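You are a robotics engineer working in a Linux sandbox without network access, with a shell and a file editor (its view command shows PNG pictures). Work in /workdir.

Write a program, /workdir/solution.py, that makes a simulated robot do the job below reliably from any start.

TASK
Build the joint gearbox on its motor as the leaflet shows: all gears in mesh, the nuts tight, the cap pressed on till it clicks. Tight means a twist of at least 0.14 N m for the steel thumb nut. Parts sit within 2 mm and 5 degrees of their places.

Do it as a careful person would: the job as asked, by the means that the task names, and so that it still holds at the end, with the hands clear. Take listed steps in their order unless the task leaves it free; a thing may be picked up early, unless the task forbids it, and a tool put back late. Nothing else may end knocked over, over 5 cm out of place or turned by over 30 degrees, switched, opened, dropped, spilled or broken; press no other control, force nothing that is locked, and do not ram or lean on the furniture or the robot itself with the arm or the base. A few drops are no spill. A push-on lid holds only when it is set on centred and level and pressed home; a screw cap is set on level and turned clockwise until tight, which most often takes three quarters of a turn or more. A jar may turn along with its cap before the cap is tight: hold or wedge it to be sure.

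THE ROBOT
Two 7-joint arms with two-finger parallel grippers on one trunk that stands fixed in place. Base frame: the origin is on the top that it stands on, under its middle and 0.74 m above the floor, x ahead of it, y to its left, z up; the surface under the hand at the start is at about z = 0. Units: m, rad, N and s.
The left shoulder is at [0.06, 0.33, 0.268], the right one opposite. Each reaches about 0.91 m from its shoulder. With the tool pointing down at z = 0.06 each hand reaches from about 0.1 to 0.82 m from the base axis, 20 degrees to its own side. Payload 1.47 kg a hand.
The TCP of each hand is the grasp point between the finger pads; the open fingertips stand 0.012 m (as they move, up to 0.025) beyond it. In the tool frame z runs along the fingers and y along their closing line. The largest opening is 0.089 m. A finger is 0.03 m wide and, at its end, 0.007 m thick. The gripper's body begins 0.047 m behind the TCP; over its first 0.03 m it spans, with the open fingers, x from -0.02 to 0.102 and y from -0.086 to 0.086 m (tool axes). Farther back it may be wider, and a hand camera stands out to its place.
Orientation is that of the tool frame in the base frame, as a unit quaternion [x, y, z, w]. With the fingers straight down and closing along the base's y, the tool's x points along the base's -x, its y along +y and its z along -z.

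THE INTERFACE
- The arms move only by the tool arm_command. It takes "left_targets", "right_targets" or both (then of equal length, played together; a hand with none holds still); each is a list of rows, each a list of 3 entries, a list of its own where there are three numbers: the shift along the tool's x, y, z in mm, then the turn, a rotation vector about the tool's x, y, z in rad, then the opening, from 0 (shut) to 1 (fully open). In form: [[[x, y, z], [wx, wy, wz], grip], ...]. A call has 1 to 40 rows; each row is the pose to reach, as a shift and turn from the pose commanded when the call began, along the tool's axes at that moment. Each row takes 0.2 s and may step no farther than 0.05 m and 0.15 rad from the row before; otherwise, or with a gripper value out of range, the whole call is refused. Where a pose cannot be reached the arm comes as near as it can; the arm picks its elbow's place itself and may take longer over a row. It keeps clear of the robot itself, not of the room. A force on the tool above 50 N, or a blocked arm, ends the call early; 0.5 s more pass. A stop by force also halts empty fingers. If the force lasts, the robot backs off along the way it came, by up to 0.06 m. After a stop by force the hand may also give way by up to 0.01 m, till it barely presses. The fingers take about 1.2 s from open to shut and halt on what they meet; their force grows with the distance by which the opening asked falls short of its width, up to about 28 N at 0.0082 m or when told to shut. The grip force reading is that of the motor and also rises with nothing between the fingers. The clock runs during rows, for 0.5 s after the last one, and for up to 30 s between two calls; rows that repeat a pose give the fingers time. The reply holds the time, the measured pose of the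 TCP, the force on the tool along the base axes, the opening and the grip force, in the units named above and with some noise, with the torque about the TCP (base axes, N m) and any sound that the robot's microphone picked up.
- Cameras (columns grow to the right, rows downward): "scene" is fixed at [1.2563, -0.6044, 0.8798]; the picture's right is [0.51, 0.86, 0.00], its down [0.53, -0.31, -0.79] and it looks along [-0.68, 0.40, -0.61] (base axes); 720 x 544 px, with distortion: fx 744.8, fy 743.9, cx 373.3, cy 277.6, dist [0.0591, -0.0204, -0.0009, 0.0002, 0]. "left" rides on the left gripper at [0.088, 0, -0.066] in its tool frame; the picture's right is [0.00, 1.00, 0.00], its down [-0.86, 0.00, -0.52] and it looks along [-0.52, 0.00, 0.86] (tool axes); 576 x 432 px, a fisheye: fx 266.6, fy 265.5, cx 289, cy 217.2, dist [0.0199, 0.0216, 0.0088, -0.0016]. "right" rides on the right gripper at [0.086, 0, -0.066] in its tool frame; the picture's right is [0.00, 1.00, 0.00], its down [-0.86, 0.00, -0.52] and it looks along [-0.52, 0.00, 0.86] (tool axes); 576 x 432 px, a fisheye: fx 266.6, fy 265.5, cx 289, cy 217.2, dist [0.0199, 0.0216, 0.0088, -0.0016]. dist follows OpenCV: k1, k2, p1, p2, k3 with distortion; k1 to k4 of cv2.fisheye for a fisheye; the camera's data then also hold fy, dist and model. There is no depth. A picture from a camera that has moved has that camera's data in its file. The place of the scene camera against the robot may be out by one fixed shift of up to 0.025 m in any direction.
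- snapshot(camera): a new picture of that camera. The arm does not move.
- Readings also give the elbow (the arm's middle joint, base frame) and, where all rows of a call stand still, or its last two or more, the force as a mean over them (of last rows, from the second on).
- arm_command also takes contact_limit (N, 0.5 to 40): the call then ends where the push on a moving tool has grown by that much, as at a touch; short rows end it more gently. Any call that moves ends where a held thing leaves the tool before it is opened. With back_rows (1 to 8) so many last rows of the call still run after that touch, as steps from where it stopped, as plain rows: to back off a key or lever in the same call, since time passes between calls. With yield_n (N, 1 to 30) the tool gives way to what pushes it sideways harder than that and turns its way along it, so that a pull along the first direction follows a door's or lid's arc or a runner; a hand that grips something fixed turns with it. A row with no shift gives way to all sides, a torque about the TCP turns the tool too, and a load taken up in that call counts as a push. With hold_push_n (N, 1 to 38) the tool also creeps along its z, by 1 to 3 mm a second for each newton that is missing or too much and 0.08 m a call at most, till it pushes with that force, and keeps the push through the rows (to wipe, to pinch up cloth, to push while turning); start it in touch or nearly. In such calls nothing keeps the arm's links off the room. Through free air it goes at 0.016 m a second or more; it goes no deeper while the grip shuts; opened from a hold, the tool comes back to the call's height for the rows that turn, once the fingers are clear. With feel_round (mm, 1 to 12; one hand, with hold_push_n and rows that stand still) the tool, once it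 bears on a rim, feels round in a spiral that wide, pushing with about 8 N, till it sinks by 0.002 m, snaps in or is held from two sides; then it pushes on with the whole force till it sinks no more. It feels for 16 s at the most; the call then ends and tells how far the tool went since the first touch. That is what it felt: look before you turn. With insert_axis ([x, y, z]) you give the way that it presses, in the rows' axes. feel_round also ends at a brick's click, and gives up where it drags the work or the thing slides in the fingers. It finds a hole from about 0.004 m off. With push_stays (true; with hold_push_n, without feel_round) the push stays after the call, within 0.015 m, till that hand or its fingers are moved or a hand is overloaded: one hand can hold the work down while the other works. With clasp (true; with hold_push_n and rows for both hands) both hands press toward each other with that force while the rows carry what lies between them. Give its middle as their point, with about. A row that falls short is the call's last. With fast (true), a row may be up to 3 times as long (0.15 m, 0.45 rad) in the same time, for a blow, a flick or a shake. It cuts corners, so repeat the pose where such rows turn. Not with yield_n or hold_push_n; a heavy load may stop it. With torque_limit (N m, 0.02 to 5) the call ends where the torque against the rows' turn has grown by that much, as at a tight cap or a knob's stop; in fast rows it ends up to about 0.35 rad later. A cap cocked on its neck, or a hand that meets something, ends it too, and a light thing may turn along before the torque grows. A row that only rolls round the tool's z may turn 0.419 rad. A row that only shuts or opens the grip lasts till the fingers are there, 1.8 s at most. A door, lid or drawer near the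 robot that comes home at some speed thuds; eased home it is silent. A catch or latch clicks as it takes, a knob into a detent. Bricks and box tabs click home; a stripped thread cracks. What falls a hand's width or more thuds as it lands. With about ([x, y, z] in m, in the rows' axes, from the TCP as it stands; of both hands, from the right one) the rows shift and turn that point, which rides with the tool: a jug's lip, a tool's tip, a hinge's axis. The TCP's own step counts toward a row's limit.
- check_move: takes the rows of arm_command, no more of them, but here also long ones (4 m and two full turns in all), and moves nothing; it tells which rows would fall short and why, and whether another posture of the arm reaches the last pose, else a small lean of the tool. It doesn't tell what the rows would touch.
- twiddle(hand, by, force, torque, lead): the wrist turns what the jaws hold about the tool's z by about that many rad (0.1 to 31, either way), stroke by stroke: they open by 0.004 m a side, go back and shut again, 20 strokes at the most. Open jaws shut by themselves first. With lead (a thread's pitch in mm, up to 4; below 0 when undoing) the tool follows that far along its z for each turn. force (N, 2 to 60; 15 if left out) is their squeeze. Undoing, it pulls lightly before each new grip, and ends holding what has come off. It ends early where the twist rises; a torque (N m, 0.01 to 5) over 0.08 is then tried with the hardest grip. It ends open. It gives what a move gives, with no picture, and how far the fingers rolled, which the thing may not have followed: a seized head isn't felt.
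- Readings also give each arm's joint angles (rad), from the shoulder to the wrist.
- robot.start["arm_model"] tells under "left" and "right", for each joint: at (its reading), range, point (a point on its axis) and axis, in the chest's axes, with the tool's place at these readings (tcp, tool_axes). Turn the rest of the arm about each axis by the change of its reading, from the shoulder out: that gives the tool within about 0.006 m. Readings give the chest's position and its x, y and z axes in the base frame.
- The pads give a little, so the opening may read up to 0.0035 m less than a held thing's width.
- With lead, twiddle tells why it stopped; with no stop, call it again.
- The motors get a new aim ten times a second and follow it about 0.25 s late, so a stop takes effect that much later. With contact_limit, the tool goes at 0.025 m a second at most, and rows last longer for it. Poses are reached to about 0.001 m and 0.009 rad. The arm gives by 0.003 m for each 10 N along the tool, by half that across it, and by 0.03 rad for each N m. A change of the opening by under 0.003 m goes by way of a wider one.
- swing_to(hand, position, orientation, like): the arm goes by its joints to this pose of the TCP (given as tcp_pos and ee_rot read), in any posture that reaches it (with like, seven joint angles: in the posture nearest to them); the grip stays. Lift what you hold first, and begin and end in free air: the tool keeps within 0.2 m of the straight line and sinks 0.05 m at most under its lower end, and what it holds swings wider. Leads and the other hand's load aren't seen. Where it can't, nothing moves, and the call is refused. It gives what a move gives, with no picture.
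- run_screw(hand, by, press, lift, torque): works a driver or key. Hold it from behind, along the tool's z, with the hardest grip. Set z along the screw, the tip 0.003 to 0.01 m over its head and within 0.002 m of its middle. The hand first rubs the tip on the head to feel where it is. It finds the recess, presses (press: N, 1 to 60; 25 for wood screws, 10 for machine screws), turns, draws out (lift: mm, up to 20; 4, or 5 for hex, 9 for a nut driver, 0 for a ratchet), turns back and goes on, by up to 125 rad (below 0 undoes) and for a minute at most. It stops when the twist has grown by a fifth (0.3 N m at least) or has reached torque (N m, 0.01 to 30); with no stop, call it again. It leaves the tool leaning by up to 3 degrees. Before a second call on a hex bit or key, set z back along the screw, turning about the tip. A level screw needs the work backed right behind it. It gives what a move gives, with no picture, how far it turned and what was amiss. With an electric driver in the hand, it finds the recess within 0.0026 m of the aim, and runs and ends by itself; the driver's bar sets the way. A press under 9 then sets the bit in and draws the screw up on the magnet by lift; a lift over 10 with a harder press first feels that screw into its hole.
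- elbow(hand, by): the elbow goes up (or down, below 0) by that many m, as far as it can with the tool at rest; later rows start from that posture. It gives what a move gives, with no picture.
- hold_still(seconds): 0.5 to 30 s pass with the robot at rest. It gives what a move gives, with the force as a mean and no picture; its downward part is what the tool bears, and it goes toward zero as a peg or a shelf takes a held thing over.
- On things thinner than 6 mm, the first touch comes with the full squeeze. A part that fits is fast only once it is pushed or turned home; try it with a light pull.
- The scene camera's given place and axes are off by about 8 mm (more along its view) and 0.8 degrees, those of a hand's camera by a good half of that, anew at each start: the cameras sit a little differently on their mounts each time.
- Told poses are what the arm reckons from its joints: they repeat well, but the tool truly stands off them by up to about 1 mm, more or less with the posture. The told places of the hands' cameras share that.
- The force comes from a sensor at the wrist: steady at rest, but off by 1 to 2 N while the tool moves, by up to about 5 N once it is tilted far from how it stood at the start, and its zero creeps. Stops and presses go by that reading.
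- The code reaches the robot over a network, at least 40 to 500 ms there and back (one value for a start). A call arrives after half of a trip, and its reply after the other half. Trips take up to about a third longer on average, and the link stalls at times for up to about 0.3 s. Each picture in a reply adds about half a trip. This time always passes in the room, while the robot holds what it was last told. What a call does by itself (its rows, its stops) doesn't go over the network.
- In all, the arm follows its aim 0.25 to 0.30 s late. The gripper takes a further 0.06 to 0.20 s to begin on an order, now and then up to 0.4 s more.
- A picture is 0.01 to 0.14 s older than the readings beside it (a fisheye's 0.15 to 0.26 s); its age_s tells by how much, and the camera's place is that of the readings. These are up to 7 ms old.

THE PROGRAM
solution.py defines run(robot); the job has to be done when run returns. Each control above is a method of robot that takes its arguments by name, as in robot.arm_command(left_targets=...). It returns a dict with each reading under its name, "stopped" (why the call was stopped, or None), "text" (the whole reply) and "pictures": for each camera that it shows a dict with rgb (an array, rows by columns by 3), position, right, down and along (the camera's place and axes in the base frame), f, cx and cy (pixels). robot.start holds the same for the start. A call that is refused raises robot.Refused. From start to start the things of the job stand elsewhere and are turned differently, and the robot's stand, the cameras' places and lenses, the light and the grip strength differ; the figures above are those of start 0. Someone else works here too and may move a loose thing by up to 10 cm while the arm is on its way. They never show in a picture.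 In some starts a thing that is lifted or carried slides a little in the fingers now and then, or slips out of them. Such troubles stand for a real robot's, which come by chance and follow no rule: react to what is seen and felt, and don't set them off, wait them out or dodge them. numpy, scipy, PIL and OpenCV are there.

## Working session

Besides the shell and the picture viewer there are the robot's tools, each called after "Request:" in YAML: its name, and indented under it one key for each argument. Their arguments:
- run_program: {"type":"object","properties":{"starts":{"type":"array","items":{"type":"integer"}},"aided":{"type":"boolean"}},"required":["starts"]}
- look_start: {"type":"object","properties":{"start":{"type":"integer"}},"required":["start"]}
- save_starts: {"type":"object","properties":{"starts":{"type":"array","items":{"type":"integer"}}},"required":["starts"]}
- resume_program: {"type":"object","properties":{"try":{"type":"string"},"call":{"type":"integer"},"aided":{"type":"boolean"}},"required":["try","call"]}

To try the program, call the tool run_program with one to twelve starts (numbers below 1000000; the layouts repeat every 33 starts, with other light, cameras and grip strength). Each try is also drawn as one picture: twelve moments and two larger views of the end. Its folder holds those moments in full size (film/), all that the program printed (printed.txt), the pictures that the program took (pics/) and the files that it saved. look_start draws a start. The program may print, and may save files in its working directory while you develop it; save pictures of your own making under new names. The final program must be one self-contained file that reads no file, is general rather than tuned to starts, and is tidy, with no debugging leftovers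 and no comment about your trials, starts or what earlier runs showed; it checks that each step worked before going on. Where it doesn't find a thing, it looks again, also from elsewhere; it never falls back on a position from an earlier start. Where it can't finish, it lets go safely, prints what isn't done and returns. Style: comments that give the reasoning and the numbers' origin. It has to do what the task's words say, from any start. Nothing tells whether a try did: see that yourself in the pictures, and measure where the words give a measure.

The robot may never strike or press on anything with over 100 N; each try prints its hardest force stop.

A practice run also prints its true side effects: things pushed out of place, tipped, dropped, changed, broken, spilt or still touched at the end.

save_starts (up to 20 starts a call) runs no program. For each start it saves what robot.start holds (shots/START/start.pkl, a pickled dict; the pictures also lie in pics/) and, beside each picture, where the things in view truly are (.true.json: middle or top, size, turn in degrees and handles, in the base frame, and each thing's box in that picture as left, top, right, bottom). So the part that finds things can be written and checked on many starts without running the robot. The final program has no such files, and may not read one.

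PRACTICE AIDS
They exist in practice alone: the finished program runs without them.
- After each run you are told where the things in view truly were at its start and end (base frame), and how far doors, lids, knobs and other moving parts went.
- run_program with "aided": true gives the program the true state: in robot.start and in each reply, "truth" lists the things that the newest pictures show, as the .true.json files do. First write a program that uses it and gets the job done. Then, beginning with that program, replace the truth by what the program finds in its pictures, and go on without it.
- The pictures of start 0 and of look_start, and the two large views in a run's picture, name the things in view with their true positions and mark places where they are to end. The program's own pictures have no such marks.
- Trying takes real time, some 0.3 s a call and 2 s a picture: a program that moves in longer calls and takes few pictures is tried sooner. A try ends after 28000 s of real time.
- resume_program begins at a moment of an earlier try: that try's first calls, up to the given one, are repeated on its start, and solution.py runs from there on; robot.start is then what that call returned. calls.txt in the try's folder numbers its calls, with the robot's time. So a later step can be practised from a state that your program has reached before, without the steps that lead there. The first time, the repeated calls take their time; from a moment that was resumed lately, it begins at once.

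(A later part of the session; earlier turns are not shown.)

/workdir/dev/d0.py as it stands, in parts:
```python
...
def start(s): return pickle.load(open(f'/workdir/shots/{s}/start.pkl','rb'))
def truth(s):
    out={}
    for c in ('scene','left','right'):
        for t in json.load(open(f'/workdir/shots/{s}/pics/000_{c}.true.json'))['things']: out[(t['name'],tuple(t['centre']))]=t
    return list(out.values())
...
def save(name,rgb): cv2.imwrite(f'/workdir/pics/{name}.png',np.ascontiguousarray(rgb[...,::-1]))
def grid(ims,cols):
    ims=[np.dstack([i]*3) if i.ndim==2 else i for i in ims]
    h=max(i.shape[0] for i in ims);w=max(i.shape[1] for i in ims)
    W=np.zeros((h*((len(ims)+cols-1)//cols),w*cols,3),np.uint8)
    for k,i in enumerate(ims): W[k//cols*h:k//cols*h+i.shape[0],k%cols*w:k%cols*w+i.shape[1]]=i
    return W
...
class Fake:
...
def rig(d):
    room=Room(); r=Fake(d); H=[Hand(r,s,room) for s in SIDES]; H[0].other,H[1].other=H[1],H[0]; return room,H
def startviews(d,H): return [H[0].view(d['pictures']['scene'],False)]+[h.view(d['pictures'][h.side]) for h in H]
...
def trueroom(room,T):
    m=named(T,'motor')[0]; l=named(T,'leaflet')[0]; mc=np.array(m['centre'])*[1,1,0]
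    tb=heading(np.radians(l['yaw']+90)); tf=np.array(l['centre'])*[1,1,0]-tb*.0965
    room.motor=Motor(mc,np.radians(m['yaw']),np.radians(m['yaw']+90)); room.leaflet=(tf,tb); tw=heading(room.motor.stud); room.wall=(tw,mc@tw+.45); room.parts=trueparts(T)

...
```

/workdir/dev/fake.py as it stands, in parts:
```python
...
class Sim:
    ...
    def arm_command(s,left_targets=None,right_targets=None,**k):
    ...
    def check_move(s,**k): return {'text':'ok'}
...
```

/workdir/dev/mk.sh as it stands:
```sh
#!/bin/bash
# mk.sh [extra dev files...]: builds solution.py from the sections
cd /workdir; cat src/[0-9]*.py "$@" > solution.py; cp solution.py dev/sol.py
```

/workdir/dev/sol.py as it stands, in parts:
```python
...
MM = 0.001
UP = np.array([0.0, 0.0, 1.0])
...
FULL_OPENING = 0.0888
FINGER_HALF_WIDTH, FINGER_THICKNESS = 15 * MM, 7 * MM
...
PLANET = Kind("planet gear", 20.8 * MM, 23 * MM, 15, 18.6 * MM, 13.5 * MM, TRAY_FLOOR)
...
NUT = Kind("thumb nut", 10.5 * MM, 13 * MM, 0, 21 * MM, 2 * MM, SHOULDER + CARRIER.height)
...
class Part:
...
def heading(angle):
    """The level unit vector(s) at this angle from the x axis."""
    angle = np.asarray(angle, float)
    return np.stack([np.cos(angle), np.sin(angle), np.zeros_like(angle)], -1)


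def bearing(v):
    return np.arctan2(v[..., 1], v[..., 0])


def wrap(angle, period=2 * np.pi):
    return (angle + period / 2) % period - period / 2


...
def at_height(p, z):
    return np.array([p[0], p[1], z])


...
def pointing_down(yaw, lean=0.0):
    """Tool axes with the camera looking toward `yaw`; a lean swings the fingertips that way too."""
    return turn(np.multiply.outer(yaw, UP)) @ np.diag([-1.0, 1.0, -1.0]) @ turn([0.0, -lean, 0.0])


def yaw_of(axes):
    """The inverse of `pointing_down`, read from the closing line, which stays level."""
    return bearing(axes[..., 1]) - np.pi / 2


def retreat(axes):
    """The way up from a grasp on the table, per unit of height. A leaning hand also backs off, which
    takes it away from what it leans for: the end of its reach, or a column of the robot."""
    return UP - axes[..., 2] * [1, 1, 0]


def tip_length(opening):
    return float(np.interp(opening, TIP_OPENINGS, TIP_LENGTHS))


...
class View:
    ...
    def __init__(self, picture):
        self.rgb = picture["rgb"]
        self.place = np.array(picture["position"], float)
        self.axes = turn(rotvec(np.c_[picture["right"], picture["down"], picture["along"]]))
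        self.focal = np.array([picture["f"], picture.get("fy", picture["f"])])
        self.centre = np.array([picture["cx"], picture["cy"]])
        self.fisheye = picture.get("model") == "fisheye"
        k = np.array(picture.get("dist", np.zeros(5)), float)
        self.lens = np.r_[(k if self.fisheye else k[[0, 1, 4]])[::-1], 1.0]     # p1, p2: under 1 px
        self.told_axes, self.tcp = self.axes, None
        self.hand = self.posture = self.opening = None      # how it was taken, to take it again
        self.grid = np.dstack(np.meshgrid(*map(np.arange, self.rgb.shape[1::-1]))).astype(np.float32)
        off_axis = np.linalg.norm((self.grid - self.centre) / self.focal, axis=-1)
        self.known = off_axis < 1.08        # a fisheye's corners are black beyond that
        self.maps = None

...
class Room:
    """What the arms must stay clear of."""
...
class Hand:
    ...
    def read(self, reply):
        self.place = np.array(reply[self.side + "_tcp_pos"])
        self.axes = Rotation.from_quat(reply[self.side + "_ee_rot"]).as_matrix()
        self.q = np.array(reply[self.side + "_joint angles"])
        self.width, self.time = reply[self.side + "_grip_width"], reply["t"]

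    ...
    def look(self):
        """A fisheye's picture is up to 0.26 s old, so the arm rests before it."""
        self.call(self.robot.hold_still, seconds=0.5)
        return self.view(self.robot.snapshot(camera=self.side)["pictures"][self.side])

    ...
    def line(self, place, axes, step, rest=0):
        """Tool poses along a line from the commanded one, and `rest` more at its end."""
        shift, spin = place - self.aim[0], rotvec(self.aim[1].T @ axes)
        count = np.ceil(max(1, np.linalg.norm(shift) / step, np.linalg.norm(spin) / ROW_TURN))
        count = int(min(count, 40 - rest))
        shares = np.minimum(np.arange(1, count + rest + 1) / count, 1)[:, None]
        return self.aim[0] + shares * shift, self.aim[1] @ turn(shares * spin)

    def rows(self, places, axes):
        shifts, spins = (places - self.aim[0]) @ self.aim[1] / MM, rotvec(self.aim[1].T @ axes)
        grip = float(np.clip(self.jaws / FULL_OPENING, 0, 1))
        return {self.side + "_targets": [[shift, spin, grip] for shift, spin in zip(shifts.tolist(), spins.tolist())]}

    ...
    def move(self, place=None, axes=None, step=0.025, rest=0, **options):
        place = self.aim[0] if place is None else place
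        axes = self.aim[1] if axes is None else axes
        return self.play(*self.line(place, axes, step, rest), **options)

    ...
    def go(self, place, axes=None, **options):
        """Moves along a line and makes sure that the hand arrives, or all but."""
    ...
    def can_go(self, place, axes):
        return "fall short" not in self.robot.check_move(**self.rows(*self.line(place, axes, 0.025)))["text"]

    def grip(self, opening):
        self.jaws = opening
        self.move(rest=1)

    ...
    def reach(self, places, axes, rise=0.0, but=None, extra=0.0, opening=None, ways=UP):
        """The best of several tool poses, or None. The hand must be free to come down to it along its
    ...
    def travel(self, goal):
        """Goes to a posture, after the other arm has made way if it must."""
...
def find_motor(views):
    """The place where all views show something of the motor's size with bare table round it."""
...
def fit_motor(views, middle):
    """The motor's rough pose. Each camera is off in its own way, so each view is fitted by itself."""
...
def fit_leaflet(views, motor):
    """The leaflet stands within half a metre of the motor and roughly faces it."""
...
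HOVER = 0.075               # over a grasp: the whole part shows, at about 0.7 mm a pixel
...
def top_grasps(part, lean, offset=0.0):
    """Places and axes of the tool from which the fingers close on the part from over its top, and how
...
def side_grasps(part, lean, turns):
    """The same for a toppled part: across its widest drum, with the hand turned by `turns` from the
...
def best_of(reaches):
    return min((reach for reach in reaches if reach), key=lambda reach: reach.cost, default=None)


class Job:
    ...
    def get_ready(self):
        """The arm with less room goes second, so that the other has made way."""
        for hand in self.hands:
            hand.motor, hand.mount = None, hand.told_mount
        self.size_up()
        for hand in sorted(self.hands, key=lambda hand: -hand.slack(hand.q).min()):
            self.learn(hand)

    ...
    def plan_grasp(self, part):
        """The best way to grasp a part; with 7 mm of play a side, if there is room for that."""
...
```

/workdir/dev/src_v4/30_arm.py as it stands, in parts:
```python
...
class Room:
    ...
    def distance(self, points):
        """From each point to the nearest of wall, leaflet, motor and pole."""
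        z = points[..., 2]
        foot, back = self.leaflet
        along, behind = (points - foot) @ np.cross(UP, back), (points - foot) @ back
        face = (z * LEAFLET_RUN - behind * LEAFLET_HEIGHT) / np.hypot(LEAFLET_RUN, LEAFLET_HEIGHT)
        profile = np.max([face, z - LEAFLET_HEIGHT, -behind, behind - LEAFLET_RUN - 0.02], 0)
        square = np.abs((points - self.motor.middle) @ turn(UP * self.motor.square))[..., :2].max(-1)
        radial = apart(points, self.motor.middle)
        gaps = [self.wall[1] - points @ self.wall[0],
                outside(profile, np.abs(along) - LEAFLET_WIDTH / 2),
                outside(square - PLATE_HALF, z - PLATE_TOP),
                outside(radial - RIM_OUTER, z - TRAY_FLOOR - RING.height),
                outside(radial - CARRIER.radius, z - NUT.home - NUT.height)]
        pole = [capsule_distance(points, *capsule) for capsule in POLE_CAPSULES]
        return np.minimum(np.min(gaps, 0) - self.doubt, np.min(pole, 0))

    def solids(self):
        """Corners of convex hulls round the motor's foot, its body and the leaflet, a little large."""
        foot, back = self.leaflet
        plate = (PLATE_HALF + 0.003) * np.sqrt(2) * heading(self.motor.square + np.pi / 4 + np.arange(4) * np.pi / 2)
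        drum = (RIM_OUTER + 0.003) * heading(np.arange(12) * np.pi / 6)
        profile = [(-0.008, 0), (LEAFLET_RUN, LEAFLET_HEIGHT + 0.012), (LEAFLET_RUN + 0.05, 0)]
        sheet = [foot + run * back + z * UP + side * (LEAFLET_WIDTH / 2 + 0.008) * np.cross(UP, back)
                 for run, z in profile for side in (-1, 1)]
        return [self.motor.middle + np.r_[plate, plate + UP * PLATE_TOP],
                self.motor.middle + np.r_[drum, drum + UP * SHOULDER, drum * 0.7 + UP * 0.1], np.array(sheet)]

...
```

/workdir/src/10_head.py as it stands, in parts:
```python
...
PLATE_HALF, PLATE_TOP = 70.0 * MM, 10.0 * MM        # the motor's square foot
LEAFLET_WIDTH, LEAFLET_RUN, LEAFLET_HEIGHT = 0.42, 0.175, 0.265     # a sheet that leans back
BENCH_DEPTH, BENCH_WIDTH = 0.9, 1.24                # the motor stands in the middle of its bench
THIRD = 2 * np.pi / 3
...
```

View /workdir/pics/leaf1.png

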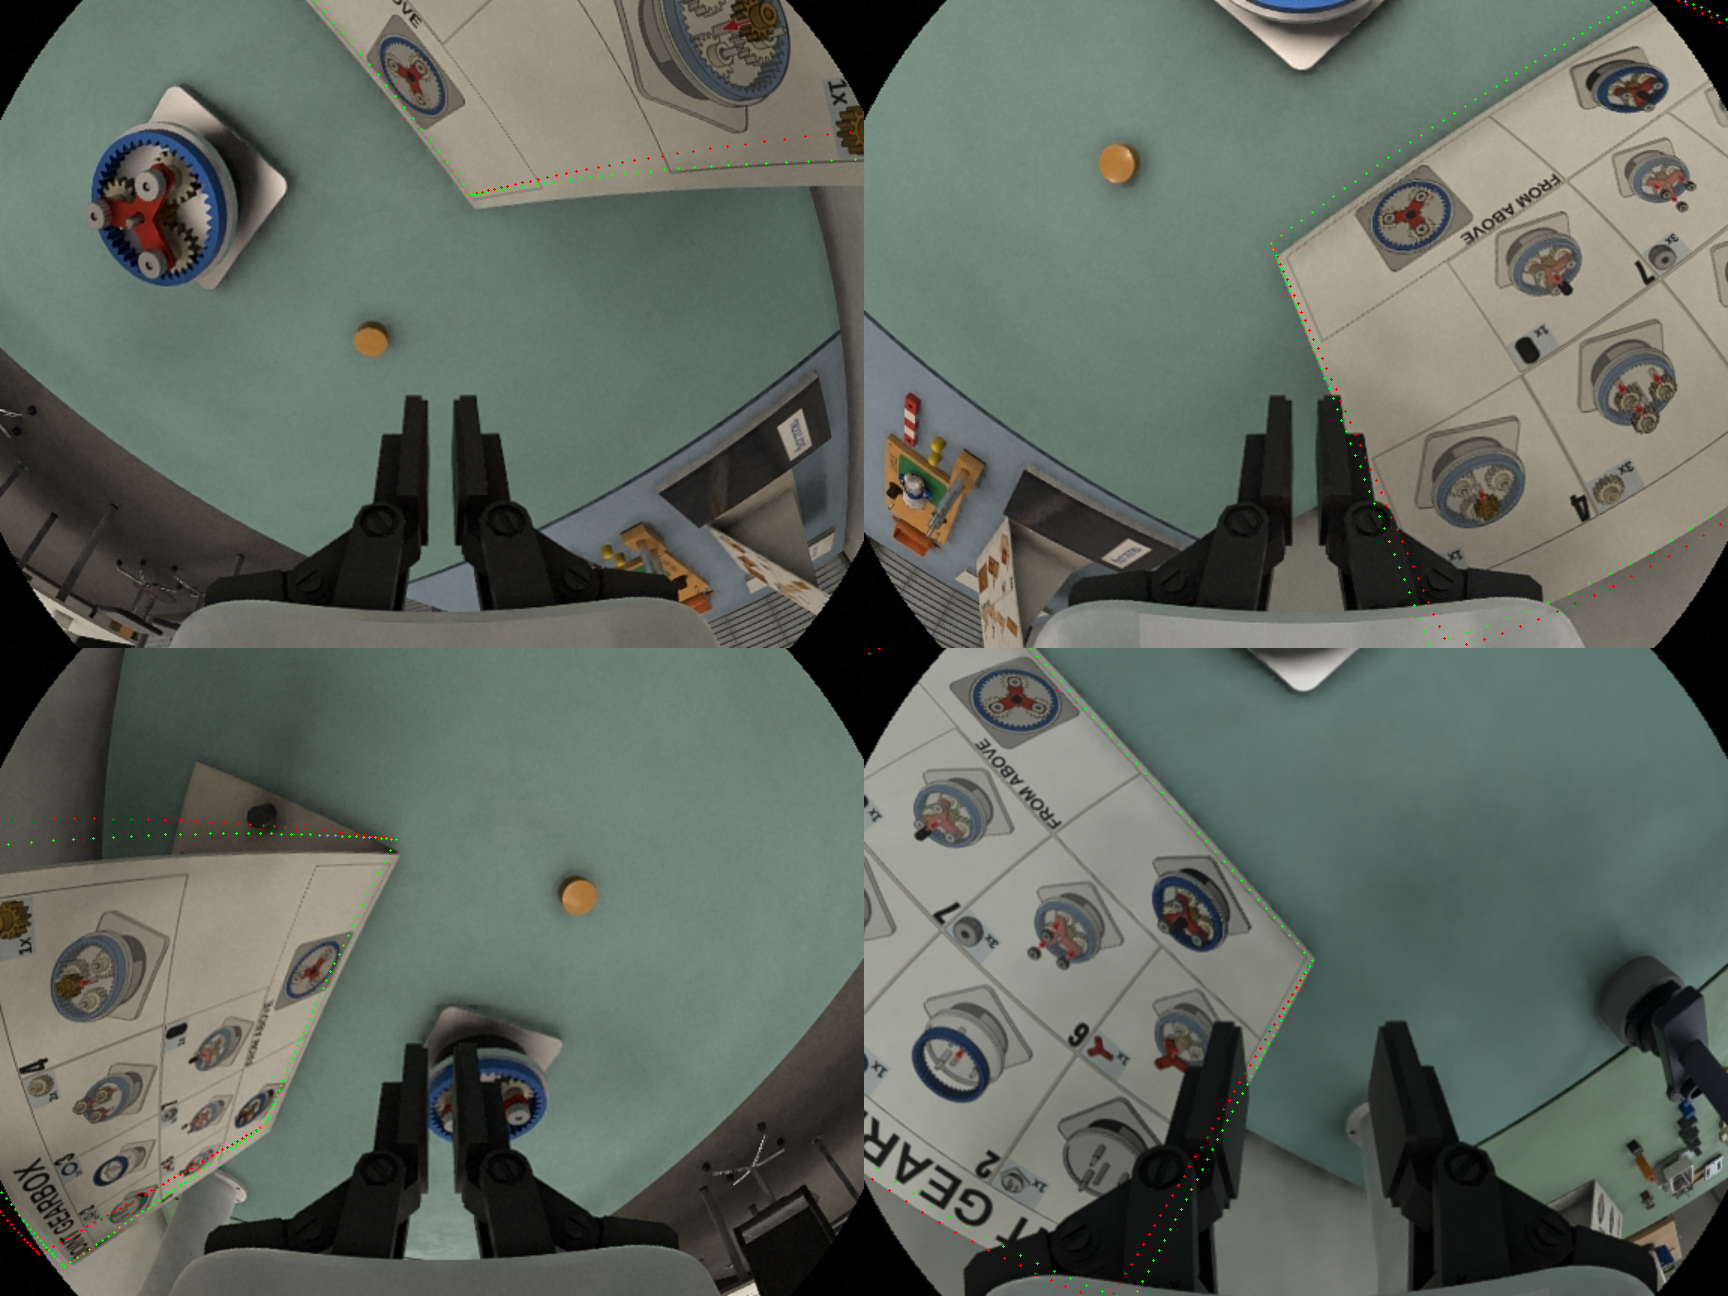

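```bash
cd /workdir; sed -n 395,440p runs/037_start1019/calls.txt | awk '{printf "%s %s %s | ", $1,$2,$4}'; echo; cd dev; python - <<'E'
from d0 import *
from PIL import Image
import glob,os
fs=sorted(glob.glob("/workdir/runs/037_start1019/pics/*.json"), key=lambda f:int(os.path.basename(f).split('_')[0]))
fs=[f for f in fs if 425<=int(os.path.basename(f).split('_')[0])<=491]
ims=[]
for f in fs:
    p=json.load(open(f)); im=np.array(Image.open(f[:-4]+'png').convert("RGB")); im=cv2.resize(im,None,fx=.7,fy=.7,interpolation=cv2.INTER_AREA)
    cv2.putText(im,os.path.basename(f)[:-5]+" "+str(np.round(p['position'],2)),(5,15),0,.45,(255,255,0),1); ims.append(im)
print(len(ims)); save('m1',grid(ims[-12:],4))
E
```

```text
395 1134.9 snapshot | 396 1140.7 swing_to | 397 1141.9 hold_still | 398 1142.1 snapshot | 399 1146.3 swing_to | 400 1148.2 swing_to | 401 1150.0 swing_to | 402 1151.9 arm_command | 403 1153.1 hold_still | 404 1153.2 snapshot | 405 1153.7 check_move | 406 1154.8 arm_command | 407 1155.9 arm_command | 408 1160.3 arm_command | 409 1162.0 arm_command | 410 1163.6 arm_command | 411 1169.3 arm_command | 412 1170.8 swing_to | 413 1172.6 arm_command | 414 1173.8 hold_still | 415 1173.9 snapshot | 416 1176.7 swing_to | 417 1179.8 swing_to | 418 1180.9 hold_still | 419 1181.1 snapshot | 420 1184.2 swing_to | 421 1185.3 arm_command | 422 1186.5 hold_still | 423 1186.7 snapshot | 424 1187.2 check_move | 425 1188.3 arm_command | 426 1189.4 arm_command | 427 1193.4 arm_command | 428 1195.1 arm_command | 429 1196.3 hold_still | 430 1196.5 snapshot | 431 1198.3 arm_command | 432 1201.6 arm_command | 433 1203.0 arm_command | 434 1205.9 swing_to | 435 1207.1 hold_still | 436 1207.3 snapshot | 437 1210.6 swing_to | 438 1211.7 hold_still | 439 1211.9 snapshot | 440 1217.4 swing_to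 | 
11
```

View /workdir/pics/m1.png

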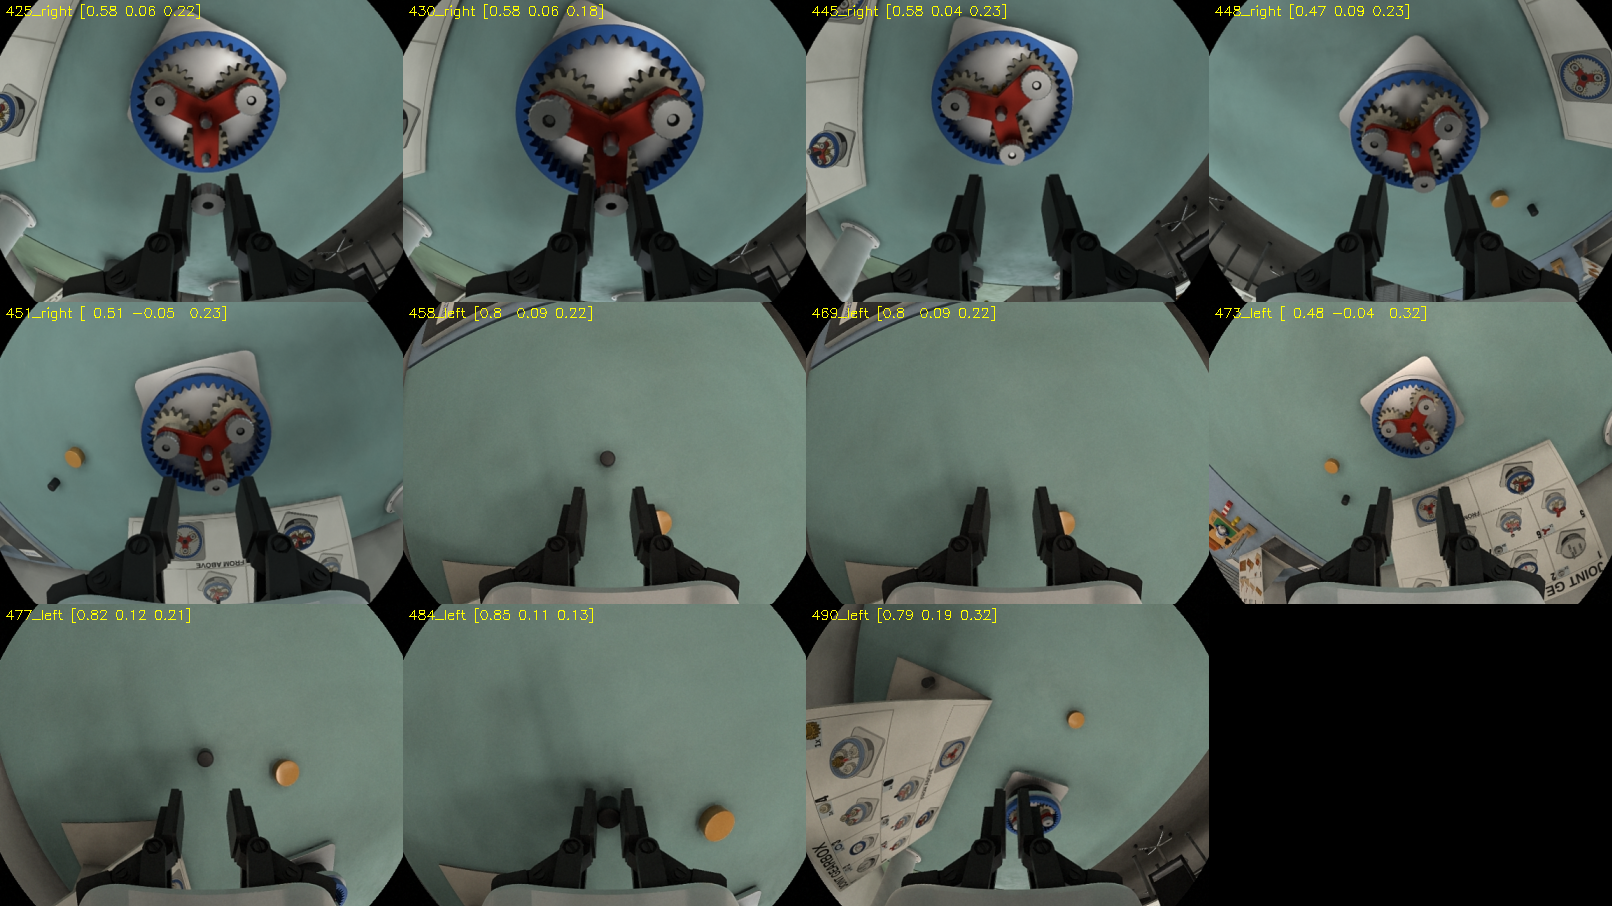

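```bash
cd /workdir; cp -r src dev/src_v5; python - <<'E'
import re
def sub(f,a,b):
    s=open(f).read(); assert s.count(a)==1,(f,a); open(f,'w').write(s.replace(a,b))
sub('src/10_head.py','''LEAFLET_WIDTH, LEAFLET_RUN, LEAFLET_HEIGHT = 0.42, 0.175, 0.265     # a sheet that leans back
''','''LEAFLET_WIDTH, LEAFLET_RUN, LEAFLET_HEIGHT = 0.42, 0.14, 0.265      # an A3 sheet that leans back
LEAFLET_DEPTH = 0.195                               # the foot that is folded back under it
''')
sub('src/30_arm.py','behind - LEAFLET_RUN - 0.02]','behind - LEAFLET_DEPTH]')
sub('src/30_arm.py','profile = [(-0.008, 0), (LEAFLET_RUN, LEAFLET_HEIGHT + 0.012), (LEAFLET_RUN + 0.05, 0)]','profile = [(-0.008, 0), (LEAFLET_RUN, LEAFLET_HEIGHT + 0.012), (LEAFLET_DEPTH + 0.03, 0)]')
E
dev/mk.sh; nproc; cd dev; (for i in 0 1 2 3; do OMP_NUM_THREADS=1 python fake.py $(seq $i 4 32) > fake_$i.txt 2>&1 & done; wait); cat fake_?.txt | grep -v "is built" | cut -c1-200 | sort -n
```

```text
2
0 seen 10 built 10 {'swing': 50, 'rows': 860, 'look': 75} sweep 93 7s llllllrrrrr ['1'] rooms ['7.9', '1.4', '1.4', '1.4', '2.3', '1.4', '3.5', '4.0', '4.0', '4.0']
1 seen 10 built 10 {'swing': 54, 'rows': 826, 'look': 75} sweep 91 8s llrlllrrrrr ['1'] rooms ['7.9', '1.6', '1.6', '1.6', '1.3', '1.5', '4.0', '4.0', '4.0', '4.0']
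2 seen 10 built 10 {'swing': 52, 'rows': 941, 'look': 77} sweep 92 8s llllllllllll ['1', '2'] rooms ['7.9', '2.0', '2.0', '3.4', '2.5', '2.5', '3.5', '4.0', '4.0', '4.0']
3 seen 10 built 10 {'swing': 58, 'rows': 1187, 'look': 83} sweep 99 15s rrrrrllllrrllll ['2', '1', '2', '1', '1'] rooms ['7.9', '2.2', '2.7', '1.6', '2.3', '1.5', '4.0', '4.0', '3.5', '4.0']
4 seen 10 built 10 {'swing': 55, 'rows': 949, 'look': 77} sweep 92 9s rrrllllrrrrr ['1', '1'] rooms ['3.0', '2.8', '2.0', '3.5', '2.3', '2.5', '3.5', '4.0', '4.0', '4.0']
5 seen 10 built 10 {'swing': 59, 'rows': 988, 'look': 79} sweep 101 11s llllrrllllrrr ['1', '2', '1'] rooms ['5.0', '2.8', '1.4', '2.0', '2.3', '1.4', '4.0', '3.5', '3.5', '4.0']
6 seen 10 built 10 {'swing': 49, 'rows': 903, 'look': 77} sweep 84 8s lllrrrrrrrrr ['1', '1'] rooms ['6.8', '2.8', '3.5', '2.0', '2.5', '1.4', '4.0', '3.5', '3.5', '4.0']
7 seen 10 built 10 {'swing': 57, 'rows': 837, 'look': 75} sweep 107 11s lllrlllllrl ['2'] rooms ['7.7', '3.5', '3.4', '1.4', '1.3', '1.4', '4.0', '4.0', '3.5', '4.0']
8 seen 10 built 10 {'swing': 54, 'rows': 904, 'look': 77} sweep 95 10s lllllllllrrl ['1', '1'] rooms ['6.8', '2.7', '1.4', '3.5', '2.3', '1.4', '4.0', '3.5', '4.0', '4.0']
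9 seen 10 built 10 {'swing': 57, 'rows': 964, 'look': 77} sweep 94 9s llrlllllrrrr ['1', '1'] rooms ['6.8', '3.5', '1.6', '2.0', '2.5', '2.5', '4.0', '4.0', '4.0', '4.0']
10 seen 10 built 10 {'swing': 57, 'rows': 819, 'look': 75} sweep 98 9s rlrllrlllll ['1'] rooms ['7.9', '2.2', '2.2', '3.5', '2.5', '1.4', '3.5', '3.5', '3.5', '4.0']
11 seen 10 built 10 {'swing': 51, 'rows': 840, 'look': 75} sweep 100 10s rrllllllrll ['1'] rooms ['6.8', '1.4', '3.4', '2.7', '2.3', '1.4', '4.0', '4.0', '4.0', '4.0']
12 seen 10 built 10 {'swing': 57, 'rows': 834, 'look': 75} sweep 91 8s lrrllllrrrr ['1'] rooms ['6.8', '2.8', '3.4', '1.5', '2.5', '1.4', '4.0', '4.0', '4.0', '4.0']
13 seen 10 built 10 {'swing': 56, 'rows': 999, 'look': 79} sweep 98 9s llrrrrrrlrrrr ['1', '1', '1'] rooms ['5.0', '2.7', '3.4', '2.7', '2.3', '2.5', '4.0', '4.0', '4.0', '4.0']
14 seen 10 built 10 {'swing': 53, 'rows': 773, 'look': 73} sweep 101 9s rrllrrrlll [] rooms ['7.7', '2.0', '2.2', '1.6', '2.5', '1.5', '4.0', '4.0', '3.5', '4.0']
15 seen 10 built 10 {'swing': 65, 'rows': 1071, 'look': 81} sweep 111 12s rlrrllllllllll ['1', '1', '1', '1'] rooms ['7.9', '2.2', '2.8', '1.4', '2.5', '1.4', '4.0', '4.1', '4.0', '4.0']
16 seen 10 built 10 {'swing': 52, 'rows': 797, 'look': 73} sweep 92 8s rrrrlllrrr [] rooms ['7.7', '2.7', '2.2', '2.1', '2.3', '1.4', '4.0', '4.0', '4.0', '4.0']
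17 seen 10 built 10 {'swing': 54, 'rows': 867, 'look': 75} sweep 102 10s llrllrrrrrr ['2'] rooms ['4.0', '2.1', '3.4', '1.6', '2.5', '1.5', '4.0', '4.0', '4.0', '4.0']
18 seen 10 built 10 {'swing': 57, 'rows': 1169, 'look': 81} sweep 95 15s lllllllllllllr ['1', '1', '1', '1'] rooms ['5.0', '3.4', '1.4', '3.5', '1.3', '1.5', '4.0', '4.0', '4.0', '4.0']
19 seen 10 built 10 {'swing': 52, 'rows': 819, 'look': 75} sweep 89 7s rrllrrrrlll ['1'] rooms ['5.0', '2.0', '1.4', '1.4', '2.5', '1.5', '4.0', '4.0', '4.0', '4.0']
20 seen 10 built 10 {'swing': 51, 'rows': 763, 'look': 73} sweep 92 8s lrrrlrrrrr [] rooms ['5.0', '2.1', '2.0', '2.0', '2.5', '1.5', '4.0', '4.0', '4.0', '4.0']
21 seen 10 built 10 {'swing': 51, 'rows': 834, 'look': 75} sweep 87 7s lllllllllll ['1'] rooms ['5.0', '2.2', '3.5', '2.2', '2.3', '1.4', '4.0', '4.0', '4.0', '4.0']
22 seen 10 built 10 {'swing': 53, 'rows': 928, 'look': 77} sweep 90 8s rrrrrrrrrrrr ['1', '1'] rooms ['6.8', '2.7', '1.4', '-0.7', '2.3', '2.5', '4.0', '4.0', '3.5', '4.0']
23 seen 10 built 10 {'swing': 53, 'rows': 902, 'look': 77} sweep 99 9s lllllllrrlll ['2', '1'] rooms ['7.9', '2.2', '2.0', '2.2', '2.3', '1.4', '4.0', '3.5', '4.0', '4.0']
24 seen 10 built 10 {'swing': 52, 'rows': 984, 'look': 77} sweep 96 9s llllllllllrr ['1', '2'] rooms ['7.9', '2.0', '1.6', '1.6', '2.5', '2.5', '4.0', '3.5', '4.0', '4.0']
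25 seen 10 built 10 {'swing': 60, 'rows': 833, 'look': 75} sweep 95 9s rrlrrllllll ['2'] rooms ['5.9', '1.6', '2.2', '3.5', '2.3', '1.5', '4.0', '4.0', '4.0', '4.0']
26 seen 10 built 10 {'swing': 62, 'rows': 903, 'look': 77} sweep 104 12s llrlllllllrr ['2', '1'] rooms ['5.9', '1.4', '3.4', '2.0', '2.3', '1.4', '4.0', '4.0', '3.5', '4.0']
27 seen 10 built 10 {'swing': 51, 'rows': 810, 'look': 75} sweep 91 7s lllllllllrr ['1'] rooms ['5.0', '3.4', '1.6', '3.4', '2.3', '1.4', '3.5', '4.0', '4.0', '4.0']
28 seen 10 built 10 {'swing': 64, 'rows': 920, 'look': 77} sweep 99 11s lrlrrllrrrll ['1', '1'] rooms ['4.0', '3.5', '2.8', '2.0', '2.3', '1.4', '4.0', '4.0', '4.0', '4.0']
29 seen 10 built 10 {'swing': 61, 'rows': 1072, 'look': 79} sweep 102 11s llrrlllrlllll ['1', '1', '2'] rooms ['7.7', '3.5', '2.1', '3.4', '2.3', '2.5', '4.0', '4.0', '4.0', '4.0']
30 seen 10 built 10 {'swing': 54, 'rows': 911, 'look': 77} sweep 89 7s rrrlllllllll ['1', '2'] rooms ['7.9', '2.7', '2.2', '3.4', '2.3', '1.5', '4.0', '4.0', '4.0', '4.0']
31 seen 10 built 10 {'swing': 55, 'rows': 974, 'look': 79} sweep 86 7s llllllrrrrrrr ['1', '1', '1'] rooms ['5.9', '3.4', '3.4', '3.5', '2.5', '1.4', '4.0', '3.5', '4.0', '4.0']
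32 seen 10 built 10 {'swing': 53, 'rows': 980, 'look': 77} sweep 93 8s llllllllllrr ['1', '2'] rooms ['7.7', '2.2', '2.8', '3.4', '2.3', '2.5', '4.0', '4.0', '4.0', '4.0']
```

```bash
cd /workdir; sed -n 118,175p runs/036_start1005/calls.txt | awk '{printf "%s %s %s | ", $1,$2,$4}'; echo; grep -c check_move runs/036_start1005/calls.txt; grep check_move runs/036_start1005/calls.txt | awk '{printf "%s %s | ", $1,$2}'; ls runs/036_start1005/; grep -n "fit_leaflet" dev/*.py | grep -v -E "sol.py|final_v1" | head
```

```text
118 215.2 arm_command | 119 216.4 hold_still | 120 216.7 snapshot | 121 217.5 check_move | 122 218.5 arm_command | 123 219.5 arm_command | 124 223.6 arm_command | 125 225.4 arm_command | 126 226.7 hold_still | 127 226.9 snapshot | 128 229.0 arm_command | 129 231.6 arm_command | 130 234.0 arm_command | 131 235.5 swing_to | 132 238.7 arm_command | 133 240.0 swing_to | 134 241.2 hold_still | 135 241.5 snapshot | 136 242.8 arm_command | 137 249.2 arm_command | 138 250.6 arm_command | 139 252.7 arm_command | 140 253.9 hold_still | 141 254.2 snapshot | 142 257.6 swing_to | 143 258.9 hold_still | 144 259.2 snapshot | 145 262.7 swing_to | 146 264.0 hold_still | 147 264.2 snapshot | 148 272.1 swing_to | 149 274.5 swing_to | 150 276.4 swing_to | 151 278.9 arm_command | 152 280.2 hold_still | 153 280.4 snapshot | 154 281.2 check_move | 155 282.2 arm_command | 156 283.4 arm_command | 157 287.5 arm_command | 158 289.3 arm_command | 159 290.6 hold_still | 160 290.9 snapshot | 161 292.9 arm_command | 162 294.5 arm_command | 163 295.5 swing_to | 164 297.1 arm_command | 165 300.8 arm_command | 166 302.9 swing_to | 167 306.7 swing_to | 168 308.0 hold_still | 169 308.2 snapshot | 170 314.2 swing_to | 171 315.4 hold_still | 172 315.7 snapshot | 173 319.4 swing_to | 174 320.7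 hold_still | 175 321.0 snapshot | 
4
51 89.8 | 89 156.9 | 121 217.5 | 154 281.2 | calls.txt
film
film.png
pics
printed.txt
solution.py
dev/q11.py:5:lf,toward,ql=fit_leaflet(V[:6],room.motor); print(lf,toward,ql); room.leaflet=lf; room.doubt=.004
dev/v6.py:6:    c=find_motor(V); mo,q=fit_motor(V,c); (foot,back),tw,ql=fit_leaflet(V,mo)
```

```bash
cd /workdir/dev; cat v6.py; ls ../shots | wc -l; cat > col.py <<'E'
from d0 import *
sol.note=lambda *a:None
d=start(15); T=truth(15)
job=Job(Fake(d)); trueroom(job.room,T); job.room.parts=[]; job.room.doubt=.003
def old(part): return sol_grasps(part)
sol_grasps=sol.grasps
def new(part):
    return sol_grasps(part)+([side_grasps(part,lean,[0]) for lean in (0,-.35,-.7,-1.0,.6)] if part.standing else [])
sh=job.hands[0].arm.shoulder
for kind in (PLANET,NUT):
  for ang in (-49,-90,0):
    row=[]
    for r in (.08,.085,.092,.096,.10,.105):
        p=Part(kind,at_height(sh,0)+r*heading(np.radians(ang))); job.room.parts=[p]
        sol.grasps=new; g=job.plan_grasp(p)
        row.append('%.3f:%s'%(r,g and (g.style,len(sol_grasps(p)),g.reach.hand.side[0],round(g.opening*1000))))
    print(kind.name,ang,*row,flush=True)
E
OMP_NUM_THREADS=1 timeout 500 python col.py
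```

```text
from d0 import *
ims=[]
for s in range(37):
    t0=time.time(); d=start(s); T=truth(s); room,H=rig(d); V=startviews(d,H)
    m=named(T,'motor')[0]; l=named(T,'leaflet')[0]; mc=np.array(m['centre'])*[1,1,0]
    c=find_motor(V); mo,q=fit_motor(V,c); (foot,back),tw,ql=fit_leaflet(V,mo)
    tb=heading(np.radians(l['yaw']+90)); tf=np.array(l['centre'])*[1,1,0]-tb*.0965
    print(s,'motor',np.round((c-mc)[:2]*1000),np.round((mo.middle-mc)[:2]*1000),'%.1f q%.2f'%(np.degrees(wrap(mo.square-np.radians(m['yaw']),np.pi/2)),q),'leaf',np.round([(foot-tf)@tb*1000,(foot-tf)@np.cross(UP,tb)*1000]),'%.1f q%.2f'%(np.degrees(wrap(bearing(back)-bearing(tb))),ql),'%.1fs'%(time.time()-t0))
    if s in (1,8):
        P=[(0,o,[*mo.middle,mo.square,0,0]) for k,o in MOTOR_PIECES]+[(0,leaflet_outline(),[*foot,bearing(back),0,0])]
        ims+=[overlay(v,P) for v in V]
save('v2',grid(ims,3))
37
planet gear -49 0.080:None 0.085:None 0.092:None 0.096:(3, 115, 'r', 33) 0.100:(2, 115, 'l', 33) 0.105:(2, 115, 'r', 33)
planet gear -90 0.080:None 0.085:None 0.092:None 0.096:None 0.100:(2, 115, 'l', 33) 0.105:(2, 115, 'r', 33)
planet gear 0 0.080:None 0.085:None 0.092:(3, 115, 'l', 33) 0.096:(3, 115, 'l', 33) 0.100:(2, 115, 'l', 33) 0.105:(2, 115, 'l', 33)
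thumb nut -49 0.080:None 0.085:None 0.092:None 0.096:(3, 169, 'r', 35) 0.100:(2, 169, 'r', 35) 0.105:(2, 169, 'r', 35)
thumb nut -90 0.080:None 0.085:None 0.092:None 0.096:(171, 169, 'r', 35) 0.100:(2, 169, 'r', 35) 0.105:(2, 169, 'r', 35)
thumb nut 0 0.080:None 0.085:None 0.092:(3, 169, 'l', 35) 0.096:(3, 169, 'l', 35) 0.100:(2, 169, 'l', 35) 0.105:(2, 169, 'r', 35)
```

```bash
cd /workdir/dev; cat > v7.py <<'E'
from d0 import *
for s in range(33):
    d=start(s); T=truth(s); room,H=rig(d); V=startviews(d,H); tr=Room(); trueroom(tr,T)
    mo,q=fit_motor(V,find_motor(V)); (foot,back),tw,ql=fit_leaflet(V,mo)
    e=foot-tr.leaflet[0]
    print(s,'q %.2f ql %.2f behind %.0f along %.0f turn %.1f'%(q,ql,e@back/MM,e@np.cross(UP,back)/MM,np.degrees(wrap(bearing(back)-bearing(tr.leaflet[1])))),end=' | ' if s%2==0 else '\n',flush=True)
E
OMP_NUM_THREADS=1 timeout 500 python v7.py
```

```text
0 q 0.65 ql 0.36 behind 2 along -1 turn 1.1 | 1 q 0.58 ql 0.54 behind -1 along -4 turn -0.0
2 q 0.66 ql 0.50 behind 6 along 4 turn -0.2 | 3 q 0.70 ql 0.65 behind 1 along -2 turn -0.4
4 q 0.69 ql 0.44 behind -0 along 2 turn -0.5 | 5 q 0.62 ql 0.55 behind 3 along -5 turn 0.2
6 q 0.65 ql 0.32 behind 2 along 4 turn 0.1 | 7 q 0.64 ql 0.42 behind 4 along -2 turn -0.2
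8 q 0.66 ql 0.59 behind 4 along -2 turn -0.3 | 9 q 0.67 ql 0.42 behind 3 along 10 turn -0.5
10 q 0.66 ql 0.40 behind 1 along -2 turn 0.6 | 11 q 0.67 ql 0.44 behind -3 along -3 turn 0.1
12 q 0.67 ql 0.51 behind 4 along 1 turn -0.1 | 13 q 0.60 ql 0.30 behind -5 along 13 turn -0.2
14 q 0.67 ql 0.51 behind -5 along 3 turn -0.4 | 15 q 0.65 ql 0.61 behind 7 along 0 turn -0.6
16 q 0.67 ql 0.56 behind 3 along -5 turn -0.3 | 17 q 0.63 ql 0.30 behind -11 along -7 turn -0.9
18 q 0.63 ql 0.34 behind 13 along 19 turn 0.2 | 19 q 0.71 ql 0.27 behind 6 along 3 turn 0.1
20 q 0.70 ql 0.31 behind -25 along 13 turn 0.2 | 21 q 0.62 ql 0.53 behind 1 along -2 turn -0.5
22 q 0.68 ql 0.48 behind -1 along 0 turn -0.9 | 23 q 0.70 ql 0.60 behind 3 along 2 turn 0.1
24 q 0.66 ql 0.38 behind -2 along 3 turn -0.7 | 25 q 0.68 ql 0.59 behind 2 along 5 turn 0.5
26 q 0.63 ql 0.61 behind 2 along -3 turn -0.6 | 27 q 0.69 ql 0.47 behind 6 along -4 turn -0.7
28 q 0.71 ql 0.36 behind -2 along 4 turn -0.1 | 29 q 0.68 ql 0.28 behind -17 along 4 turn -0.2
30 q 0.66 ql 0.42 behind 5 along -8 turn 2.4 | 31 q 0.68 ql 0.45 behind 4 along 2 turn 0.4
32 q 0.65 ql 0.38 behind -10 along -6 turn 3.7 | 
```

```bash
cd /workdir; cat > dev/col2.py <<'E'


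# ---- development only ----
np.set_printoptions(precision=3, suppress=True, linewidth=200)
def note(*a): pass
def run(robot):
    job = Job(robot); job.get_ready(); job.room.parts = []
    sh = at_height(job.hands[0].arm.shoulder, 0); out = heading(np.radians(-49))
    for lean in (-0.7, -1.0):
        p = Part(PLANET, sh + 0.11 * out)
        places, axes, width = top_grasps(p, lean)
        reach = best_of(h.reach(places, axes, HOVER, p, opening=0.033, ways=retreat(axes)) for h in job.hands)
        hand = reach.hand; hand.travel(reach.posture)
        yaw = bearing(out)
        for dyaw in (0.0, 0.4):
          R = pointing_down(yaw + dyaw, lean)
          print("lean", lean, hand.side, "yaw", yaw_of(reach.axes), yaw + dyaw)
          for name, tips, width, opening in (("hub", .0135, .0186, .025), ("teeth", .001, .0406, .047), ("teeth wide", .001, .0406, .06), ("teeth widest", .001, .0406, .085), ("nut", .001, .021, .027), ("nut wide", .001, .021, .05)):
            res = []
            for jaws in (opening, width):
                hand.jaws = jaws
                def pose(r):
                    corner, tip = -FINGER_HALF_WIDTH, tip_length(width)
                    pl = sh + r * out - R @ [corner * 2 / 3, 0, tip]; pl[2] = tips - (R @ [corner, 0, tip])[2]
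                    return pl
                lo, hi = 0.06, 0.11
                for _ in range(5):
                    mid = (lo + hi) / 2
                    if hand.can_go(pose(mid), R): hi = mid
                    else: lo = mid
                res.append(hi)
            print("  ", name, "tcp z %.3f" % pose(hi)[2], "least r open/shut", np.array(res))
        print(robot.check_move(**hand.rows(*hand.line(pose(0.06), R, 0.025)))["text"][:400])
        hand.jaws = FULL_OPENING
E
dev/mk.sh dev/col2.py; python -c "import solution"
```

```text
(no output)
```

Request:
run_program:
  starts: [14]
  aided: true

```text
start 14: the program ran to its end; ended at 142 s after 290 calls; force stops 0; side effects: none; picture: runs/039_start14/film.png
truly, at the start (base frame, m): ring gear middle [0.321, 0.318, 0.009], turned 89.0 degrees; planet gear middle [0.437, 0.307, 0.012], turned 158.0 degrees; planet gear middle [0.296, 0.491, 0.012], turned 32.0 degrees; planet gear middle [0.256, 0.131, 0.012], turned 69.0 degrees; sun gear middle [0.149, 0.161, 0.012], turned 134.0 degrees; carrier plate middle [0.301, -0.037, 0.017], turned -97.0 degrees; steel thumb nut middle [0.417, 0.251, 0.007], turned 159.0 degrees; steel thumb nut middle [0.297, -0.163, 0.007], turned 97.0 degrees; steel thumb nut middle [0.19, 0.097, 0.007], turned -61.0 degrees; shaft cap middle [0.176, -0.158, 0.011], turned -88.0 degrees; joint motor middle [0.38, 0.12, 0.047], turned -90.0 degrees; gearbox leaflet middle [0.611, 0.238, 0.133], turned -94.0 degrees; round wooden block middle [0.294, -0.036, 0.007], turned 161.0 degrees
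truly, at the end (base frame, m): ring gear middle [0.321, 0.318, 0.009], turned 89.0 degrees; planet gear middle [0.437, 0.307, 0.012], turned 158.0 degrees; planet gear middle [0.296, 0.491, 0.012], turned 32.0 degrees; planet gear middle [0.256, 0.131, 0.012], turned 69.0 degrees; sun gear middle [0.149, 0.161, 0.012], turned 134.0 degrees; carrier plate middle [0.301, -0.037, 0.017], turned -97.0 degrees; steel thumb nut middle [0.417, 0.251, 0.007], turned 159.0 degrees; steel thumb nut middle [0.297, -0.163, 0.007], turned 97.0 degrees; steel thumb nut middle [0.19, 0.097, 0.007], turned -61.0 degrees; shaft cap middle [0.176, -0.158, 0.011], turned -88.0 degrees; joint motor middle [0.38, 0.12, 0.047], turned -90.0 degrees; round wooden block middle [0.294, -0.036, 0.007], turned 161.0 degrees; gearbox leaflet middle [0.611, 0.238, 0.133], turned -94.0 degrees
lean -0.7 right yaw -0.5235987755982994 -0.8552113334772216
   hub tcp z 0.043 least r open/shut [0.088 0.088]
   teeth tcp z 0.029 least r open/shut [0.09 0.09]
   teeth wide tcp z 0.029 least r open/shut [0.09 0.09]
   teeth widest tcp z 0.029 least r open/shut [0.09 0.09]
   nut tcp z 0.030 least r open/shut [0.088 0.088]
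   nut wide tcp z 0.030 least r open/shut [0.088 0.088]
lean -0.7 right yaw -0.5235987755982994 -0.45521133347722154
   hub tcp z 0.043 least r open/shut [0.101 0.101]
   teeth tcp z 0.029 least r open/shut [0.099 0.099]
   teeth wide tcp z 0.029 least r open/shut [0.099 0.099]
   teeth widest tcp z 0.029 least r open/shut [0.099 0.099]
   nut tcp z 0.030 least r open/shut [0.099 0.099]
   nut wide tcp z 0.030 least r open/shut [0.099 0.099]
right hand would fall short: row 4, 5, 6 (row 4: the arm would meet the robot's body; short by 0.008 m and 0.0 rad; no clear posture reaches the last pose from here)
lean -1.0 right yaw -0.7853981633974486 -0.8552113334772216
   hub tcp z 0.040 least r open/shut [0.071 0.071]
   teeth tcp z 0.027 least r open/shut [0.072 0.072]
   teeth wide tcp z 0.027 least r open/shut [0.072 0.072]
   teeth widest tcp z 0.027 least r open/shut [0.072 0.072]
   nut tcp z 0.027 least r open/shut [0.071 0.071]
   nut wide tcp z 0.027 least r open/shut [0.071 0.071]
lean -1.0 right yaw -0.7853981633974486 -0.45521133347722154
   hub tcp z 0.040 least r open/shut [0.091 0.091]
   teeth tcp z 0.027 least r open/shut [0.093 0.093]
   teeth wide tcp z 0.027 least r open/shut [0.093 0.093]
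   teeth widest tcp z 0.027 least r open/shut [0.093 0.093]
   nut tcp z 0.027 least r open/shut [0.093 0.093]
   nut wide tcp z 0.027 least r open/shut [0.093 0.093]
right hand would fall short: row 5, 6 (row 5: the arm would meet the robot's body; short by 0.012 m and 0.035 rad; no clear posture reaches the last pose from here)
```

```bash
cd /workdir; cat > dev/col2.py <<'E'


# ---- development only ----
np.set_printoptions(precision=3, suppress=True, linewidth=200)
def note(*a): pass
def run(robot):
    job = Job(robot); job.get_ready(); job.room.parts = []
    sh = at_height(job.hands[0].arm.shoulder, 0); out = heading(np.radians(-49)); yaw = bearing(out)
    lean = -1.0
    p = Part(PLANET, sh + 0.11 * out)
    places, axes, width = top_grasps(p, lean)
    reach = best_of(h.reach(places, axes, HOVER, p, opening=0.033, ways=retreat(axes)) for h in job.hands)
    hand = reach.hand; hand.travel(reach.posture)
    def pose(r, R, tips, width):
        corner, tip = -FINGER_HALF_WIDTH, tip_length(width)
        pl = sh + r * out - R @ [corner * 2 / 3, 0, tip]; pl[2] = tips - (R @ [corner, 0, tip])[2]
        return pl
    for opening in (0.019, 0.033, 0.047, 0.06, 0.075, 0.0888):
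        hand.grip(opening)
        res = []
        for dyaw in (0.0, 0.13):
          R = pointing_down(yaw + dyaw, lean)
          for tips in (.0135, .001):
            lo, hi = 0.06, 0.11
            for _ in range(5):
                mid = (lo + hi) / 2
                if hand.can_go(pose(mid, R, tips, .02), R): hi = mid
                else: lo = mid
            res.append(hi)
        print("opening", opening, "least r: radial hub/low, 0.13 off hub/low", np.array(res))
    R = pointing_down(yaw, lean)
    for r in (0.092, 0.084, 0.077):
        hand.grip(FULL_OPENING)
        goal = pose(r, R, .0135, .02)
        try:
            hand.go(goal + retreat(R) * 0.04, R)
            print(r, "down", hand.move(goal, R, step=0.004, contact_limit=6), (hand.place - goal) / MM)
            reply = robot.arm_command(**{hand.side + "_targets": [[[0, 0, 0], [0, 0, 0], 0.21]]}); hand.read(reply); hand.jaws = 0.21 * FULL_OPENING
            print("shut", hand.width, (hand.place - goal) / MM, reply["stopped"], reply[hand.side + "_force"], [b for a, b in reply.items() if "reach," in a])
            hand.look()
            print("up", hand.move(goal + retreat(R) * 0.05, R, step=0.012), (hand.place - goal - retreat(R) * 0.05) / MM)
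        except Trouble as e: print(r, e)
E
dev/mk.sh dev/col2.py; python -c "import solution"
```

```text
(no output)
```

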